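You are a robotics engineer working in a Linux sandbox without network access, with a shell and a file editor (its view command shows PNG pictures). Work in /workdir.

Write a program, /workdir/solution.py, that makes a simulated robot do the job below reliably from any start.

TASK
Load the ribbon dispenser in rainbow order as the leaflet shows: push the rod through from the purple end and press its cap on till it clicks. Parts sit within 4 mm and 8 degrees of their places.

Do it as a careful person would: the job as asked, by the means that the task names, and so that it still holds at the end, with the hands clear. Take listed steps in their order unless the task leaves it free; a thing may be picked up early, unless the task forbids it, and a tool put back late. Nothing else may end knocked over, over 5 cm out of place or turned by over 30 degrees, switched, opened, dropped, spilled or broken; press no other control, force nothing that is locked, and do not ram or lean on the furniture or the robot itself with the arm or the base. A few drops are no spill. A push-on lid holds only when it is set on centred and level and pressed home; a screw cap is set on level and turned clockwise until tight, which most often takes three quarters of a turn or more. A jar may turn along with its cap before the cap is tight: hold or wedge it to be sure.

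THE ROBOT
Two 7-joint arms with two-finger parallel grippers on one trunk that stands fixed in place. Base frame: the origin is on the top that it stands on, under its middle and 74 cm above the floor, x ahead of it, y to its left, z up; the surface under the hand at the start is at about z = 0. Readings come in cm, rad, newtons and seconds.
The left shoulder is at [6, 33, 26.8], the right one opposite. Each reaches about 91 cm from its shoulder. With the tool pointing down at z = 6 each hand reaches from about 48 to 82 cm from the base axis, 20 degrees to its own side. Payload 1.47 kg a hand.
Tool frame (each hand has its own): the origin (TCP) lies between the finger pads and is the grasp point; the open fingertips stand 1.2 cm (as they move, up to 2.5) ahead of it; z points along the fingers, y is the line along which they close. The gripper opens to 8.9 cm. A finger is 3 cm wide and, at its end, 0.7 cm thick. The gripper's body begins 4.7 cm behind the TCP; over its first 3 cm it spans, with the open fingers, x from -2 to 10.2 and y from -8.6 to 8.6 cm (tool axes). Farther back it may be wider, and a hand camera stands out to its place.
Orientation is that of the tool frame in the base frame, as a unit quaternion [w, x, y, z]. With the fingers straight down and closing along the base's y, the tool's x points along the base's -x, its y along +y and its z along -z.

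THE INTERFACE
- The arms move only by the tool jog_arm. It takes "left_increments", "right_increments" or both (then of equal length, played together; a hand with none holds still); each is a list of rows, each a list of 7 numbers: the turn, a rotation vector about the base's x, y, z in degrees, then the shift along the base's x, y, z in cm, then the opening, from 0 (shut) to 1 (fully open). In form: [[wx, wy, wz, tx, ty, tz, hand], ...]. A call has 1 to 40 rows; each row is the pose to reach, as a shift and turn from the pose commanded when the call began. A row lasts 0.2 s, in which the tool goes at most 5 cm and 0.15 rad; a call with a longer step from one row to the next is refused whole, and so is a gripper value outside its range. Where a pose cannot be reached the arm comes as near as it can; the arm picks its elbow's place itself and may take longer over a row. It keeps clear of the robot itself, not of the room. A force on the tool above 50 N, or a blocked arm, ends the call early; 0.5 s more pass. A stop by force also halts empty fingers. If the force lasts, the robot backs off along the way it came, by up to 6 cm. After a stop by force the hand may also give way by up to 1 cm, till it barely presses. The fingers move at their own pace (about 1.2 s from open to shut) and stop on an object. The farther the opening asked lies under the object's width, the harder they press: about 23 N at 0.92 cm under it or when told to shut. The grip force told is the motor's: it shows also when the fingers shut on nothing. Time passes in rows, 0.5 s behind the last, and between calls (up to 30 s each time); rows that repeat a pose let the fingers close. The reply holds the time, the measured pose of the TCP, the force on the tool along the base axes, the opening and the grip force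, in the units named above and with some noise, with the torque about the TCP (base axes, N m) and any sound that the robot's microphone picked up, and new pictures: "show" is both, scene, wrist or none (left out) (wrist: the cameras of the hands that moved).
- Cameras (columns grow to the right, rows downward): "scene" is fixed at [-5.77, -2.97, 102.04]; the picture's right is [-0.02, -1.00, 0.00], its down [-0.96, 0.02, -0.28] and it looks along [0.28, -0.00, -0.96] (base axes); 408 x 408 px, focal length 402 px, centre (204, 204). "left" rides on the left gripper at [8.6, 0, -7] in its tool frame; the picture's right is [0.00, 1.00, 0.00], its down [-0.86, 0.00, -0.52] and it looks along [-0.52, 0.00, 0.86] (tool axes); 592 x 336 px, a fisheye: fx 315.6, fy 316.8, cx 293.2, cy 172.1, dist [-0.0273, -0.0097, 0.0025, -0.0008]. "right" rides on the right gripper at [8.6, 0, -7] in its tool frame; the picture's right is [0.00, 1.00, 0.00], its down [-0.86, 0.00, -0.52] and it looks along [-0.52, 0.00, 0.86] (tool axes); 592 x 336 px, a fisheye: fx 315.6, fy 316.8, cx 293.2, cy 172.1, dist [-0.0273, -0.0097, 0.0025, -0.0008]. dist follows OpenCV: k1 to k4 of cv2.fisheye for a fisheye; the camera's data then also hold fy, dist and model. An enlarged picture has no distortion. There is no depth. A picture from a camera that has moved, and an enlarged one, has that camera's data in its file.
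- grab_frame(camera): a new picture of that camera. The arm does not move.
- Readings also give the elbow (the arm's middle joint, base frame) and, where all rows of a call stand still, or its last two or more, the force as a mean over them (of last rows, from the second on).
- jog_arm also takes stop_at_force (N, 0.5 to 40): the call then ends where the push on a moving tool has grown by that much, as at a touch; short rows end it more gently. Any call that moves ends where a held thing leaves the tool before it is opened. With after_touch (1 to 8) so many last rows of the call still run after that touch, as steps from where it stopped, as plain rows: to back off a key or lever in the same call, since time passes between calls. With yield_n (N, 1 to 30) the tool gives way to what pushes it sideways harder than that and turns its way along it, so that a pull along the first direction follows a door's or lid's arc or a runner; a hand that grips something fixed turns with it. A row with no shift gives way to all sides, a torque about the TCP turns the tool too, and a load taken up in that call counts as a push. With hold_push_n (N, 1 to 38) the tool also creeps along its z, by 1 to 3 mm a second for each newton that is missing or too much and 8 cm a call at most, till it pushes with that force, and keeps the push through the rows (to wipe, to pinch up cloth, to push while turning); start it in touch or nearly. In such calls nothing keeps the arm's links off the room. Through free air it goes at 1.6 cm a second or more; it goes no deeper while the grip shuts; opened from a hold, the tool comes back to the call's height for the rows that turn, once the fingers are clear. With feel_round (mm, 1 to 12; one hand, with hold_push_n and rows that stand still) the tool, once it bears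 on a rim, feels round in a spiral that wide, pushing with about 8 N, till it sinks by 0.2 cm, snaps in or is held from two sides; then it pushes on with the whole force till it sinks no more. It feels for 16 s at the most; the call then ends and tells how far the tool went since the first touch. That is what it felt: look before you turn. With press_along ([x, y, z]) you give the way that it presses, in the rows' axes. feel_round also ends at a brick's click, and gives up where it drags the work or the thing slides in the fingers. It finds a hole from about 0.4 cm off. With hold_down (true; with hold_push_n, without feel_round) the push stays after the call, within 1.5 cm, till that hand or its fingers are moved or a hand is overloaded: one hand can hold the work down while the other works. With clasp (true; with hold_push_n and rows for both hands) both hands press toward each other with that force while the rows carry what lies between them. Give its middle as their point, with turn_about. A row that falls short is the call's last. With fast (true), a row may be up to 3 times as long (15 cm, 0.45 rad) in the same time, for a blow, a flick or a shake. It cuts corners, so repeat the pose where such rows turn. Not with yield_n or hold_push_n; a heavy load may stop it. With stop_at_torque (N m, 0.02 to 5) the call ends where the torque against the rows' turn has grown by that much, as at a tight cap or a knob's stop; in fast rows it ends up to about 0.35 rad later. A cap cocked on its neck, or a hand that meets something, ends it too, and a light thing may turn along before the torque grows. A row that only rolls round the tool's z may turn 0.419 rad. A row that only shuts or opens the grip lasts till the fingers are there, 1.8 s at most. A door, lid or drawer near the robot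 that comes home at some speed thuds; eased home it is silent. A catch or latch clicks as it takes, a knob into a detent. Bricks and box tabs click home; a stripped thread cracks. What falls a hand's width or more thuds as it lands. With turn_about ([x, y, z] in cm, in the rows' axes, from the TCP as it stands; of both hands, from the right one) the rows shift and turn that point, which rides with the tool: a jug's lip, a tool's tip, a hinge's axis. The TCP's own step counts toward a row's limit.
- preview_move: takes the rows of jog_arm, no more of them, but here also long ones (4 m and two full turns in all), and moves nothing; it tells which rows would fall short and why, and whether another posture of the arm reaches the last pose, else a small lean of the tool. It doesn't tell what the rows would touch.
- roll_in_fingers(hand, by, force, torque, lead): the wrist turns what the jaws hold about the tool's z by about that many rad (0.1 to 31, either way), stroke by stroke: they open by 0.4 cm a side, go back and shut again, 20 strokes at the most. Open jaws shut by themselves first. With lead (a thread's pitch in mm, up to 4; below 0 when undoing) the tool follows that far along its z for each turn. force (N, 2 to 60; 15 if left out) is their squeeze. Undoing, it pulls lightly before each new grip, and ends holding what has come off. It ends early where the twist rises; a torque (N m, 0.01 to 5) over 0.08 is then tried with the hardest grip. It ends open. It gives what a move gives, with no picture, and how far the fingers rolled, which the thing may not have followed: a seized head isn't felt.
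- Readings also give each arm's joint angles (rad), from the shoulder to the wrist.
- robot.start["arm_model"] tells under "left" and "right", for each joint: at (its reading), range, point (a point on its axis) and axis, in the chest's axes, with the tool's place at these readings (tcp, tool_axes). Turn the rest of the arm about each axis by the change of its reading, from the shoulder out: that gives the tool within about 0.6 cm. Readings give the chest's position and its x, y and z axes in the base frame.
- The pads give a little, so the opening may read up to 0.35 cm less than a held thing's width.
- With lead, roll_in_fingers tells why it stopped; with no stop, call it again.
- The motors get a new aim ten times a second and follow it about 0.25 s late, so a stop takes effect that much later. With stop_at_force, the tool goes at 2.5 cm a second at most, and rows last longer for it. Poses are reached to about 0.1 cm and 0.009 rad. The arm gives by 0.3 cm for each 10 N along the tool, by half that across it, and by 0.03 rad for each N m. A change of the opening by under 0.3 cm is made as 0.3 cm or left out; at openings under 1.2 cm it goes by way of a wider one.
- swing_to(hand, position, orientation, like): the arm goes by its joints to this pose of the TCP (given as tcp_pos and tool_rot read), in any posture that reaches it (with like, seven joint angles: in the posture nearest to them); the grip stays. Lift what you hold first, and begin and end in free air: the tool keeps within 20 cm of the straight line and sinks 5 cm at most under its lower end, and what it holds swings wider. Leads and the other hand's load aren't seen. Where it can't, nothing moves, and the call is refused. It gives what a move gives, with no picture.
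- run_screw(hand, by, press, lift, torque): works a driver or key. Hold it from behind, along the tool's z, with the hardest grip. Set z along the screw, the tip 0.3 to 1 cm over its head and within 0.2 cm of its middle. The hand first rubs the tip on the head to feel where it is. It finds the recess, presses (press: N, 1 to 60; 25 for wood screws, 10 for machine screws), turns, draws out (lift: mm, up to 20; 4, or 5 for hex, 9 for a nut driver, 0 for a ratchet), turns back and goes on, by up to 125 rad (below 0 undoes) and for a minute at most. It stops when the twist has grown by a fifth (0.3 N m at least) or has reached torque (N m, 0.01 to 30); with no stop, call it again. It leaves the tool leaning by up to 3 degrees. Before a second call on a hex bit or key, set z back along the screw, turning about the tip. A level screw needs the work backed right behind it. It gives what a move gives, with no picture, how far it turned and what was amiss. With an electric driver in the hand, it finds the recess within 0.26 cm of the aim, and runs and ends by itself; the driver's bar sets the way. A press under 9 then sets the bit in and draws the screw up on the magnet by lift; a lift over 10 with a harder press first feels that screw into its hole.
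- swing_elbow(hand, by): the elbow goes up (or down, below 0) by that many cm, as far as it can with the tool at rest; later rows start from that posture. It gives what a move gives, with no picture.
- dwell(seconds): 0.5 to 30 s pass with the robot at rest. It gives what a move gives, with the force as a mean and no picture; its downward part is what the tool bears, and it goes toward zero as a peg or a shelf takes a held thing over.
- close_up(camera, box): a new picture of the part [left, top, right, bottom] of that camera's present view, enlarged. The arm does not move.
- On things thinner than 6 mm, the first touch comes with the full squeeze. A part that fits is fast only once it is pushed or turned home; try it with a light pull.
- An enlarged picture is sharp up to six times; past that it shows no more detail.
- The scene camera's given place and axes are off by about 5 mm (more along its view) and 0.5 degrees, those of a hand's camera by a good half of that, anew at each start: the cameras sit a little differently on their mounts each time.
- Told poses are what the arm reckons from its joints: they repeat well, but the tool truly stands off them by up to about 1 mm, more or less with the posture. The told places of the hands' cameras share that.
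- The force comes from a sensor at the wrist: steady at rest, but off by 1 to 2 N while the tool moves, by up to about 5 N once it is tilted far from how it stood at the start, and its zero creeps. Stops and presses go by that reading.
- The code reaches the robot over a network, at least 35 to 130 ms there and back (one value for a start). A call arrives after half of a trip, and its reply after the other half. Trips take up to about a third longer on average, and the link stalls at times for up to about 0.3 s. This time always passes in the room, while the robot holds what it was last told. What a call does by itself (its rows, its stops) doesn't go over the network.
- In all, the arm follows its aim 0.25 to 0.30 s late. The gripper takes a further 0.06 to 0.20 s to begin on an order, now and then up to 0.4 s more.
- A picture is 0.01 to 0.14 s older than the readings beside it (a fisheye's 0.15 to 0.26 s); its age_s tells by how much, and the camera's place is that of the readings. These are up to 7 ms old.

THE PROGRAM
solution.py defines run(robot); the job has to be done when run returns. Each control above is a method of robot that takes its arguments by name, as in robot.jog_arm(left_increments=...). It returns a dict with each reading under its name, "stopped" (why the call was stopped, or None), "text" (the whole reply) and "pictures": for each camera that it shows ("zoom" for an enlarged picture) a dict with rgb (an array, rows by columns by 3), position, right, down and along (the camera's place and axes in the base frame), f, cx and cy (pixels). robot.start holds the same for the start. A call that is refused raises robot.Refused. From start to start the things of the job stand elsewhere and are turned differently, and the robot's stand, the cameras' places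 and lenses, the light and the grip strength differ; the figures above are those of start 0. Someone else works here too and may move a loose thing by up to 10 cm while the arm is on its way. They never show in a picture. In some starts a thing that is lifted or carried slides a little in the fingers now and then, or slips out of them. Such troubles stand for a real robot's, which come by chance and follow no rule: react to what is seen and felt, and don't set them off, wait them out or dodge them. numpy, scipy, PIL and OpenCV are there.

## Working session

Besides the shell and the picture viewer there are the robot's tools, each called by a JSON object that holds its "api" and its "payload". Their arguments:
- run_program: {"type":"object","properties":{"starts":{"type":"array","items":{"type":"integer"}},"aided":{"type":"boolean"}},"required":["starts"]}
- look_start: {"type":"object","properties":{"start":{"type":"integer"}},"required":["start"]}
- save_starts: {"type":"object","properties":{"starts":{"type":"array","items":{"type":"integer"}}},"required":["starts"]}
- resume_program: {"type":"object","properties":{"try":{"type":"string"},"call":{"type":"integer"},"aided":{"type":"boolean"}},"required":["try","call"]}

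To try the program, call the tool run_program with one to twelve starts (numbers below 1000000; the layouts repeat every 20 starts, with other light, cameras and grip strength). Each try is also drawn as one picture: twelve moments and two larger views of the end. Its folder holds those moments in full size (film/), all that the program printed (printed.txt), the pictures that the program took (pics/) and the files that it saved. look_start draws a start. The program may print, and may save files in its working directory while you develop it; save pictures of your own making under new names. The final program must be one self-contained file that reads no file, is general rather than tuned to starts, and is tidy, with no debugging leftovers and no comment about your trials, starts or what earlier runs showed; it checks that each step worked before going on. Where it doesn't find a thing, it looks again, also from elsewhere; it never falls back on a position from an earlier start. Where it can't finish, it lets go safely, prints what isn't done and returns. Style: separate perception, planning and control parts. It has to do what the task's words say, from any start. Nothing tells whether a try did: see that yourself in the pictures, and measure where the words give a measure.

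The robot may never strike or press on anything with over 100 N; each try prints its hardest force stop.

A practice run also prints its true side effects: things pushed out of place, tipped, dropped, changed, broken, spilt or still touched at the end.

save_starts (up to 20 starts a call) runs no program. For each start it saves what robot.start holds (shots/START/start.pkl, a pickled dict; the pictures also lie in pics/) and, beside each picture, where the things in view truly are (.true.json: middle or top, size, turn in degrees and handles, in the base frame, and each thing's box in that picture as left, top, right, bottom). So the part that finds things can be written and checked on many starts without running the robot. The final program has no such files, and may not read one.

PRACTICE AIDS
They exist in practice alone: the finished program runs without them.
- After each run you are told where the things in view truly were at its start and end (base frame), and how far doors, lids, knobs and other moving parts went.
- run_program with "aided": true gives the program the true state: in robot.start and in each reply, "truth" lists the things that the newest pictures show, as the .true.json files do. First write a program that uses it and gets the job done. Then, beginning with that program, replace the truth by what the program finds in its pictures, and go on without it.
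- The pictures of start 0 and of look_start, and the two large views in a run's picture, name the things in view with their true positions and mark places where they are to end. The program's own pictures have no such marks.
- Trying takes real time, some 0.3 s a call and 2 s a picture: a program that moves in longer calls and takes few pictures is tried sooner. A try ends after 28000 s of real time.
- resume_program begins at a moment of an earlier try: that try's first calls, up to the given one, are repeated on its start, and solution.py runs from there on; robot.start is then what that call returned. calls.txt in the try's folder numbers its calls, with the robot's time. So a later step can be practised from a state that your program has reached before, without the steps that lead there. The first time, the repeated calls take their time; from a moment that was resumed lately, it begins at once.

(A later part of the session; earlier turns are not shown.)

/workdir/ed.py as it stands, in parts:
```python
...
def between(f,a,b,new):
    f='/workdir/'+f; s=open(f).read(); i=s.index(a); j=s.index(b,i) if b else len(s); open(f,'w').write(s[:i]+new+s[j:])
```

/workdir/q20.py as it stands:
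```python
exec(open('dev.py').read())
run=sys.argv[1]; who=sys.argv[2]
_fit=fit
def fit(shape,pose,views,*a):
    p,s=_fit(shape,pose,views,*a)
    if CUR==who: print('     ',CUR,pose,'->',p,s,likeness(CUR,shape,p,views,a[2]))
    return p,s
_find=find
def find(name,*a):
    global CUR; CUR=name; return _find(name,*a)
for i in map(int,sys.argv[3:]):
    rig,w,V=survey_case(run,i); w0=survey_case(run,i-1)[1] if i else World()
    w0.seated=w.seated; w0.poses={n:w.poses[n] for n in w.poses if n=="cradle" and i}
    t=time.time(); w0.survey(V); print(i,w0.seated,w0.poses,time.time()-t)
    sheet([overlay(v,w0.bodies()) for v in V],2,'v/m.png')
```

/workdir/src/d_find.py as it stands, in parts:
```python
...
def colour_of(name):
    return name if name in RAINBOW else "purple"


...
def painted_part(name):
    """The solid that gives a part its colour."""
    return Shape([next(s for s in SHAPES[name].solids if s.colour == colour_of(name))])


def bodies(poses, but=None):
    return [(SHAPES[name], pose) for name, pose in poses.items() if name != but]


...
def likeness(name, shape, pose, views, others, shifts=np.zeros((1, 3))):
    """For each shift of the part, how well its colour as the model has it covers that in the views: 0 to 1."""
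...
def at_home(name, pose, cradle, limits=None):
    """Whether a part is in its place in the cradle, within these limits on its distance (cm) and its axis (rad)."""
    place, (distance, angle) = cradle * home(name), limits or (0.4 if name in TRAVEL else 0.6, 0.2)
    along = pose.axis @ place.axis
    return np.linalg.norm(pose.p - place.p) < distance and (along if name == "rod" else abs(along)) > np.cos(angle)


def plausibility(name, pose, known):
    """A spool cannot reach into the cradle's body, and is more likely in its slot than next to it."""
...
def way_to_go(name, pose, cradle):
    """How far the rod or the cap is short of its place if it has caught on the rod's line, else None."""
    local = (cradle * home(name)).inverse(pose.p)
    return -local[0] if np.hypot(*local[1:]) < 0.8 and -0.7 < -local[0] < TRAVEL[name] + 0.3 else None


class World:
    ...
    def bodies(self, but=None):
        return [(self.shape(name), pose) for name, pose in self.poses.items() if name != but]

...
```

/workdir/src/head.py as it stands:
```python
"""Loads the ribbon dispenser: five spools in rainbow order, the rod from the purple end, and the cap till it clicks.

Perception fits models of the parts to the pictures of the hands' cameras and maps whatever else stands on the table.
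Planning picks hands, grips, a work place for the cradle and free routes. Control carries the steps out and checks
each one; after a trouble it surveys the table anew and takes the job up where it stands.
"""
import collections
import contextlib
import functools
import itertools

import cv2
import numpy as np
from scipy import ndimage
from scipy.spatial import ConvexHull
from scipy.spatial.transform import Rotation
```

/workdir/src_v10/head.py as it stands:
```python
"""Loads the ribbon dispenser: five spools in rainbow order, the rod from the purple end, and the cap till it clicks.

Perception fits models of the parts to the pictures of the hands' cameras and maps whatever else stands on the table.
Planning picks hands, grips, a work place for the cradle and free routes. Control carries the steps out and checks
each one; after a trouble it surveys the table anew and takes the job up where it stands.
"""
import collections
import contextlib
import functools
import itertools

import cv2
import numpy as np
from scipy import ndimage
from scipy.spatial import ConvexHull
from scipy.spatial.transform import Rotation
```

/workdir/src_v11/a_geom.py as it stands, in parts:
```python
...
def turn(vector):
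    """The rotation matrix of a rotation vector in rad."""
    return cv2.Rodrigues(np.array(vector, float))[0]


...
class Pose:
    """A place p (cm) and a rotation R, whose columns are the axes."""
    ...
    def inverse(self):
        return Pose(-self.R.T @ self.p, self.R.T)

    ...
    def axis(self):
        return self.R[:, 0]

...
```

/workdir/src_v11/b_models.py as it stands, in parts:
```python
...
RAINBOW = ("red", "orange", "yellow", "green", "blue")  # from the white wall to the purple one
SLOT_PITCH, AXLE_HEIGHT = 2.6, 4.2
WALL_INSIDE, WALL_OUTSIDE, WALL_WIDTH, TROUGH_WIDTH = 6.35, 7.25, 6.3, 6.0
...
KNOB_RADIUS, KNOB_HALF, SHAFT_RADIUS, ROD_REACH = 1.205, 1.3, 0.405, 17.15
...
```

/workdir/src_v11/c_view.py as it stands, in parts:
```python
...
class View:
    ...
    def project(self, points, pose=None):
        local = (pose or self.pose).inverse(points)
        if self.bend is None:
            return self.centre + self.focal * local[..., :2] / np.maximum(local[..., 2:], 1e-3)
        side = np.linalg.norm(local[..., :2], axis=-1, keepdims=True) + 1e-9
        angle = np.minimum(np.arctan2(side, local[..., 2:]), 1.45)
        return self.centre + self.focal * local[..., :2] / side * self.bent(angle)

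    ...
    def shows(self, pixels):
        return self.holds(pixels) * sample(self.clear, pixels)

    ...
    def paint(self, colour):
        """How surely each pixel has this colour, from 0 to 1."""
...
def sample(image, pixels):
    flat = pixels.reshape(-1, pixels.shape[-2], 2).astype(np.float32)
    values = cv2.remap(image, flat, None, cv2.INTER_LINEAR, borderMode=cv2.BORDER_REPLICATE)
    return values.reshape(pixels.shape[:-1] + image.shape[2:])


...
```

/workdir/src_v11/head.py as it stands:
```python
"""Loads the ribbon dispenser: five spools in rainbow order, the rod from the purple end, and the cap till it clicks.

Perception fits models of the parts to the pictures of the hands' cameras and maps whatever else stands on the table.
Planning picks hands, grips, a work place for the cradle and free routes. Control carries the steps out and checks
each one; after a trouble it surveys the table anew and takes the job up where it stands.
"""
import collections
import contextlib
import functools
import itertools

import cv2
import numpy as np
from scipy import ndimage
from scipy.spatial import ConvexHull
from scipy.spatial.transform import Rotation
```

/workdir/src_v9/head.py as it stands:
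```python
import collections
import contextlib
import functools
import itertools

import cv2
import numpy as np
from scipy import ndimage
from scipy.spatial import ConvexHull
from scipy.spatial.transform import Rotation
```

View /workdir/v/m1.png

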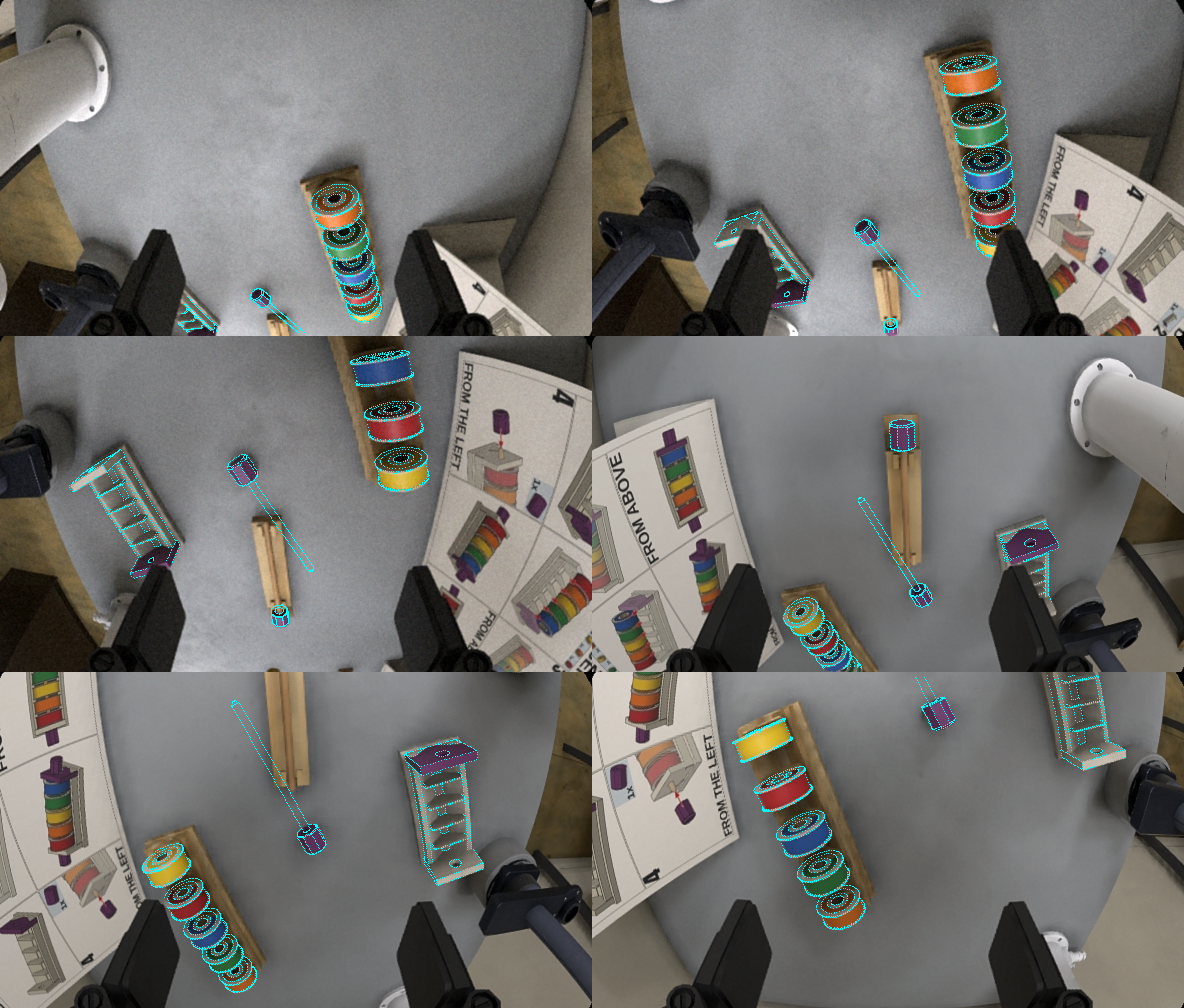

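```bash
cd /workdir && python3 - <<'EOF'
from ed import *
between('src/d_find.py', "def along_wood(", "def end_contrast", '''def wood_shares(views, pose, turns):
    """The share of wood that shows along the rod's shaft for each of these turns about its knob."""
    yaws, reach = pose.yaw + np.array(turns), np.linspace(2, ROD_REACH - 0.5, 20)[:, None]
    points = pose.p + np.column_stack([np.cos(yaws), np.sin(yaws), np.full(len(yaws), pose.axis[2])])[:, None] * reach
    wood, seen = 0, 2
    for view in views:
        pixels = view.project(points)
        shown = view.shows(pixels)
        wood, seen = wood + np.sum(shown * sample(view.paint("wood"), pixels), axis=1), seen + shown.sum(axis=1)
    return wood / seen


def along_wood(views, pose):
    """The rod turned about its knob to each heading at which much wood shows along its shaft."""
    turns = np.radians(np.arange(0, 360, 1.5))
    shares = ndimage.gaussian_filter1d(wood_shares(views, pose, turns), 1, mode="wrap")
    peaks = (shares == ndimage.maximum_filter1d(shares, 31, mode="wrap")) & (shares > 0.45)
    return [Pose(pose.p, turn(Z * angle) @ pose.R) for angle in turns[peaks]]


''')
between('src/d_find.py', "def plausibility(", "def find(", '''def plausibility(name, pose, views, known):
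    """Outside the cradle, wood has to show along the rod. A spool cannot reach into the cradle's body, and is more
    likely in its slot than next to it."""
    cradle = known.get("cradle")
    if name == "rod" and (cradle is None or way_to_go(name, pose, cradle) is None):
        return wood_shares(views, pose, [0])[0]
    if name not in RAINBOW or cradle is None:
        return 1
    if np.all(np.abs(cradle.inverse(pose.p)) < (WALL_OUTSIDE + 0.5, TROUGH_WIDTH / 2 + 0.5, AXLE_HEIGHT - 0.9)):
        return 0
    return 1.2 if at_home(name, pose, cradle) else 1


def best_fit(name, shape, views, known, guesses, freedom, tries, hints=()):
    """Fits a part from the likeliest guesses and hints. Returns the best merit, from 0 to about 1, and its pose."""
    others, middle, results = bodies(known, name), painted_part(name).middle, []
    taken = [pose(painted_part(other).middle) for other, pose in known.items() if colour_of(other) == colour_of(name)]
    starts = [(score, start) for score, pose in guesses
              if all(np.linalg.norm(pose(middle) - place) > 1.8 for place in taken)
              for start in (along_wood(views, pose) if name == "rod" else [pose])]
    starts += [(likeness(name, shape, pose, views, others)[0], pose) for pose in hints]
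    ranked = sorted(((score * plausibility(name, pose, views, known), pose) for score, pose in starts),
                    key=lambda pair: -pair[0])
    for score, pose in ranked[:tries * (2 if name == "rod" else 1)]:
        near = [view for view in views if view.shows(view.project(pose([middle])))[0]]
        if near and score > max(0.2, 0.6 * ranked[0][0]):
            pose, support = fit(shape, pose, near, freedom(pose), 0.9, others)
            support = np.nansum(support) / (np.isfinite(support).sum() + 0.3)
            merit = np.sqrt(support * likeness(name, shape, pose, near, others)[0])
            results.append((merit * plausibility(name, pose, views, known), pose))
    return max(results, key=lambda pair: pair[0], default=(0, None))


''')
EOF
./mk.sh; sed -i 's/likeness(CUR,shape,p,views,a\[2\]))/likeness(CUR,shape,p,views,a[2]),wood_shares(views,p,[0]))/' q20.py; for c in "043_start216 rod 0" "044_start259 rod 4" "044_start250 rod 3" "044_start248 rod 4"; do OMP_NUM_THREADS=1 python3 q20.py $c | sed -e 's/heading/h/g; s/slope/s/g' -e "s/.*'rod': \([^,]*\),.*} /RESULT \1 /" | cut -c1-200; done
```

```text
      rod [31.00 -28.00 2.00] h 93.0 s 0.0 -> [31.17 -28.07 1.96] h 93.4 s -0.1 [0.418 0.493 0.787] [0.635] [0.937]
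      rod [27.60 -5.00 1.25] h -76.5 s -2.9 -> [27.67 -4.89 1.17] h -62.1 s -2.7 [0.75  0.697 0.655 0.545 0.537 0.602] [0.784] [0.118]
      rod [31.00 -28.10 1.25] h 93.0 s -2.9 -> [31.17 -28.09 1.94] h 93.9 s -2.2 [0.407 0.488 0.812] [0.628] [0.93]
      rod [15.91 -17.53 4.25] h 110.6 s -0.0 -> [15.87 -16.59 4.39] h 109.5 s 0.4 [0.09  0.544 0.   ] [0.593] [0.]
      rod [27.60 -4.90 2.00] h -75.0 s 0.0 -> [27.66 -4.89 1.20] h -63.2 s 0.0 [0.751 0.688 0.622 0.529 0.515 0.584] [0.779] [0.159]
RESULT [31.17 -28.07 1.96] h 93.4 s -0.1 23.445285320281982
      rod [28.01 -17.51 4.15] h -89.9 s -0.1 -> [27.94 -17.69 4.09] h -92.5 s -0.1 [0.658 0.138 0.    0.002] [0.503] [0.]
      rod [22.60 0.10 1.25] h 15.0 s -2.9 -> [22.68 0.40 1.50] h 24.5 s -1.4 [0.522 0.593 0.692 0.421 0.474 0.411] [0.724] [0.484]
      rod [28.01 -16.51 4.15] h -89.9 s -0.1 -> [27.91 -17.34 4.34] h -95.1 s -0.2 [0.591 0.089 0.    0.052] [0.458] [0.006]
      rod [23.00 0.50 2.00] h 27.0 s 0.0 -> [22.72 0.39 1.55] h 26.8 s 1.7 [0.553 0.576 0.627 0.525 0.581 0.476] [0.723] [0.542]
      rod [22.83 0.33 1.50] h 27.0 s 5.7 -> [22.77 0.35 1.43] h 27.9 s 7.5 [0.624 0.538 0.638 0.599 0.592 0.57 ] [0.746] [0.654]
      rod [22.83 0.33 1.50] h 27.0 s 5.7 -> [22.77 0.35 1.43] h 27.9 s 7.5 [0.624 0.538 0.638 0.599 0.592 0.57 ] [0.746] [0.654]
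      rod [22.83 0.33 1.50] h 24.0 s 11.5 -> [22.80 0.38 1.43] h 27.5 s 10.5 [0.616 0.595 0.585 0.56  0.595 0.601] [0.741] [0.622]
      rod [22.83 0.33 1.50] h 24.0 s 11.5 -> [22.80 0.38 1.43] h 27.5 s 10.5 [0.616 0.595 0.585 0.56  0.595 0.601] [0.741] [0.622]
      rod [22.83 0.33 1.50] h 12.0 s -5.7 -> [22.71 0.36 1.43] h 25.5 s 5.3 [0.638 0.565 0.756 0.468 0.517 0.539] [0.735] [0.757]
      rod [22.83 0.33 1.50] h 12.0 s -5.7 -> [22.71 0.36 1.43] h 25.5 s 5.3 [0.638 0.565 0.756 0.468 0.517 0.539] [0.735] [0.757]
      rod [22.83 0.33 1.50] h 19.5 s 0.0 -> [22.74 0.38 1.40] h 25.7 s 8.1 [0.643 0.651 0.702 0.568 0.591 0.669] [0.737] [0.962]
      rod [22.83 0.33 1.50] h 19.5 s 0.0 -> [22.74 0.38 1.40] h 25.7 s 8.1 [0.643 0.651 0.702 0.568 0.591 0.669] [0.737] [0.962]
      rod [22.83 0.33 1.50] h 6.0 s -11.5 -> [22.69 0.39 1.48] h 21.1 s 0.1 [0.627 0.671 0.654 0.436 0.477 0.426] [0.725] [0.543]
RESULT [22.74 0.38 1.40] h 25.7 s 8.1 65.32682251930237
      rod [23.60 -12.00 2.00] h 94.5 s 0.0 -> [23.70 -11.54 2.69] h 88.3 s -0.2 [0.414 0.37  0.449 0.292 0.269] [0.661] [0.339]
      rod [23.20 -12.40 1.25] h 94.5 s -2.9 -> [23.33 -12.36 1.81] h 91.8 s -2.9 [0.245 0.307 0.468 0.203 0.094] [0.463] [0.637]
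      rod [23.60 -12.00 2.00] h 19.5 s 0.0 -> [23.91 -11.77 2.79] h 11.6 s -0.4 [0.347 0.317 0.361 0.314 0.321] [0.585] [0.458]
      rod [28.06 14.05 3.95] h 45.4 s 0.2 -> [27.99 13.95 4.13] h 46.1 s 0.6 [0. 0. 0. 0.] [0.257] [0.013]
      rod [23.60 -12.00 2.00] h -39.0 s 0.0 -> [23.59 -11.95 2.35] h -42.9 s -0.2 [0.252 0.307 0.272 0.189 0.134] [0.49] [0.454]
      rod [24.00 -11.33 3.10] h 97.5 s -11.5 -> [23.84 -11.28 3.07] h 96.1 s -10.2 [0.461 0.546 0.508 0.676 0.806] [0.712] [0.891]
      rod [24.00 -11.33 3.10] h 96.0 s -5.7 -> [23.84 -11.25 3.05] h 95.6 s -8.0 [0.467 0.534 0.534 0.647 0.776] [0.716] [0.882]
      rod [24.00 -11.33 3.10] h 99.0 s -17.2 -> [23.85 -11.28 3.06] h 96.0 s -10.4 [0.475 0.534 0.496 0.688 0.831] [0.712] [0.889]
      rod [24.00 -11.33 3.10] h 97.5 s -11.5 -> [23.84 -11.28 3.07] h 96.1 s -10.2 [0.461 0.546 0.508 0.676 0.806] [0.712] [0.891]
      rod [24.00 -11.33 3.10] h 94.5 s 0.0 -> [23.84 -11.26 3.05] h 95.4 s -7.3 [0.469 0.52  0.529 0.652 0.771] [0.717] [0.874]
      rod [24.00 -11.33 3.10] h 99.0 s -17.2 -> [23.85 -11.28 3.06] h 96.0 s -10.4 [0.475 0.534 0.496 0.688 0.831] [0.712] [0.889]
      rod [24.00 -11.33 3.10] h 96.0 s -5.7 -> [23.84 -11.25 3.05] h 95.6 s -8.0 [0.467 0.534 0.534 0.647 0.776] [0.716] [0.882]
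      rod [24.00 -11.33 3.10] h 94.5 s 0.0 -> [23.84 -11.26 3.05] h 95.4 s -7.3 [0.469 0.52  0.529 0.652 0.771] [0.717] [0.874]
      rod [24.00 -11.33 3.10] h 93.0 s 5.7 -> [23.84 -11.26 3.04] h 95.3 s -6.8 [0.47  0.525 0.524 0.641 0.766] [0.717] [0.867]
      rod [24.00 -11.33 3.10] h 91.5 s 11.5 -> [23.86 -11.30 3.02] h 94.2 s 0.4 [0.468 0.453 0.422 0.581 0.723] [0.723] [0.768]
      rod [24.00 -11.33 3.50] h 93.0 s 5.7 -> [23.85 -11.29 3.06] h 94.2 s 0.9 [0.469 0.458 0.434 0.56  0.704] [0.724] [0.752]
      rod [24.00 -11.33 3.10] h 90.0 s 17.2 -> [23.84 -11.23 3.11] h 92.5 s 5.9 [0.514 0.475 0.46  0.486 0.639] [0.716] [0.73]
      rod [24.00 -11.33 3.50] h 91.5 s 11.5 -> [23.86 -11.24 3.11] h 93.8 s 4.5 [0.5   0.45  0.421 0.503 0.665] [0.721] [0.704]
      rod [24.00 -11.33 3.50] h 88.5 s 17.2 -> [23.84 -11.24 3.17] h 92.8 s 7.3 [0.545 0.477 0.469 0.435 0.589] [0.712] [0.687]
      rod [24.00 -11.33 3.10] h 18.0 s -17.2 -> [23.96 -11.53 3.29] h 10.2 s -9.4 [0.453 0.435 0.444 0.451 0.366] [0.651] [0.479]
      rod [24.00 -11.33 3.10] h 19.5 s -11.5 -> [23.93 -11.50 3.28] h 12.0 s -11.4 [0.458 0.414 0.436 0.434 0.36 ] [0.656] [0.485]
RESULT [23.85 -11.28 3.06] h 96.0 s -10.4 63.907724142074585
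      rod [40.00 -11.00 1.25] h 60.0 s -2.9 -> [40.12 -11.01 1.29] h 63.4 s -2.2 [0.31  0.275 0.301 0.423 0.334] [0.661] [0.847]
      rod [39.90 -10.90 2.00] h 63.0 s 0.0 -> [39.95 -11.14 1.85] h 70.7 s -0.1 [0.405 0.324 0.327 0.475 0.339] [0.62] [0.815]
      rod [39.90 -10.90 2.00] h 174.0 s 0.0 -> [39.92 -10.97 1.53] h 171.9 s 0.9 [0.693 0.664 0.606 0.615 0.444] [0.792] [0.413]
      rod [24.22 5.74 4.16] h -112.6 s 0.1 -> [23.74 5.26 3.95] h -118.0 s -0.8 [0.633 0.164 0.    0.136 0.051 0.017] [0.472] [0.011]
      rod [40.00 -11.00 1.50] h 171.0 s 5.7 -> [39.90 -11.03 1.48] h 171.2 s 5.3 [0.809 0.757 0.69  0.701 0.522] [0.793] [0.845]
      rod [40.00 -11.00 1.50] h 171.0 s 5.7 -> [39.90 -11.03 1.48] h 171.2 s 5.3 [0.809 0.757 0.69  0.701 0.522] [0.793] [0.845]
      rod [40.00 -11.00 1.50] h 58.5 s -5.7 -> [40.00 -11.16 1.64] h 64.8 s -10.9 [0.36  0.345 0.357 0.449 0.34 ] [0.659] [0.826]
      rod [40.00 -11.00 1.50] h 66.0 s 5.7 -> [39.98 -11.14 1.57] h 75.2 s 26.7 [0.488 0.315 0.273 0.484 0.559] [0.668] [0.767]
      rod [40.00 -11.00 1.50] h 63.0 s 0.0 -> [39.96 -11.21 1.64] h 69.6 s 0.9 [0.382 0.348 0.343 0.476 0.298] [0.643] [0.822]
      rod [40.00 -11.00 1.50] h 63.0 s 0.0 -> [39.96 -11.21 1.64] h 69.6 s 0.9 [0.382 0.348 0.343 0.476 0.298] [0.643] [0.822]
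      rod [40.00 -11.00 1.50] h 66.0 s 5.7 -> [39.98 -11.14 1.57] h 75.2 s 26.7 [0.488 0.315 0.273 0.484 0.559] [0.668] [0.767]
      rod [40.00 -11.00 1.50] h 58.5 s -5.7 -> [40.00 -11.16 1.64] h 64.8 s -10.9 [0.36  0.345 0.357 0.449 0.34 ] [0.659] [0.826]
      rod [40.00 -11.00 1.50] h 55.5 s -11.5 -> [40.05 -11.07 1.59] h 64.7 s -13.1 [0.327 0.298 0.322 0.447 0.359] [0.663] [0.817]
      rod [40.00 -11.00 1.50] h 69.0 s 11.5 -> [39.89 -11.12 1.59] h 77.6 s 27.1 [0.487 0.338 0.301 0.489 0.53 ] [0.658] [0.771]
      rod [40.00 -11.00 1.50] h 52.5 s -17.2 -> [40.01 -11.25 1.67] h 57.5 s -27.2 [0.391 0.414 0.431 0.435 0.359] [0.673] [0.831]
      rod [40.00 -11.00 1.50] h 55.5 s -11.5 -> [40.05 -11.07 1.59] h 64.7 s -13.1 [0.327 0.298 0.322 0.447 0.359] [0.663] [0.817]
      rod [40.00 -11.00 1.50] h 69.0 s 11.5 -> [39.89 -11.12 1.59] h 77.6 s 27.1 [0.487 0.338 0.301 0.489 0.53 ] [0.658] [0.771]
      rod [40.00 -11.00 1.50] h 52.5 s -17.2 -> [40.01 -11.25 1.67] h 57.5 s -27.2 [0.391 0.414 0.431 0.435 0.359] [0.673] [0.831]
      rod [40.00 -11.00 1.50] h 72.0 s 17.2 -> [39.91 -11.12 1.59] h 77.9 s 28.6 [0.497 0.326 0.296 0.493 0.519] [0.666] [0.765]
      rod [40.00 -11.00 1.50] h 72.0 s 17.2 -> [39.91 -11.12 1.59] h 77.9 s 28.6 [0.497 0.326 0.296 0.493 0.519] [0.666] [0.765]
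RESULT [39.90 -11.03 1.48] h 171.2 s 5.3 84.55265164375305
```

```bash
cd /workdir && ls && cat mk.sh && wc -l solution.py && ps aux | grep -E "python|free" | head
```

```text
build.sh
c1.py
cal1.pkl
cal1.py
cal2.py
cal3.pkl
cal3.py
cal4.py
cal5.pkl
cal5.py
colstat.py
d1.py
d2.py
d3.py
dall.sh
dev.py
dimfit.py
dry.py
ed.py
f1.py
f2.py
fits.py
k1.py
k2.py
lib0.py
m1.py
m2.py
m3.py
m4.py
mk.sh
mont.py
off.py
p1.py
p2.py
p3.py
p4.py
pall.sh
pics
pr.sh
q1.py
q10.py
q11.py
q12.py
q13.py
q14.py
q15.py
q16.py
q17.py
q18.py
q19.py
q2.py
q20.py
q21.py
q3.py
q4.py
q5.py
q6.py
q7.py
q8.py
q9.py
runs
shots
solution.py
src
src_v1
src_v10
src_v11
src_v2
src_v3
src_v4
src_v5
src_v6
src_v7
src_v8
src_v9
start0
t_debug.py
t_drop.py
t_one.py
t_probe.py
t_survey.py
t_swing.py
v
#!/bin/bash
cd /workdir && ./build.sh solution.py src/head.py src/?_*.py "$@" && python3 -m pyflakes solution.py 2>/dev/null; python3 -c "import ast;ast.parse(open('/workdir/solution.py').read())"
1879 solution.py
root         6  0.0  0.0      0     0 ?        I<   Dec27   0:00 [kworker/R-kvfree_rcu_reclaim]
root        38  0.0  0.0      0     0 ?        I<   Dec27   0:00 [kworker/R-bpf_arena_free]
agent    13573  0.0  0.0   4320  2648 ?        S    02:53   0:00 grep -E python|free
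```

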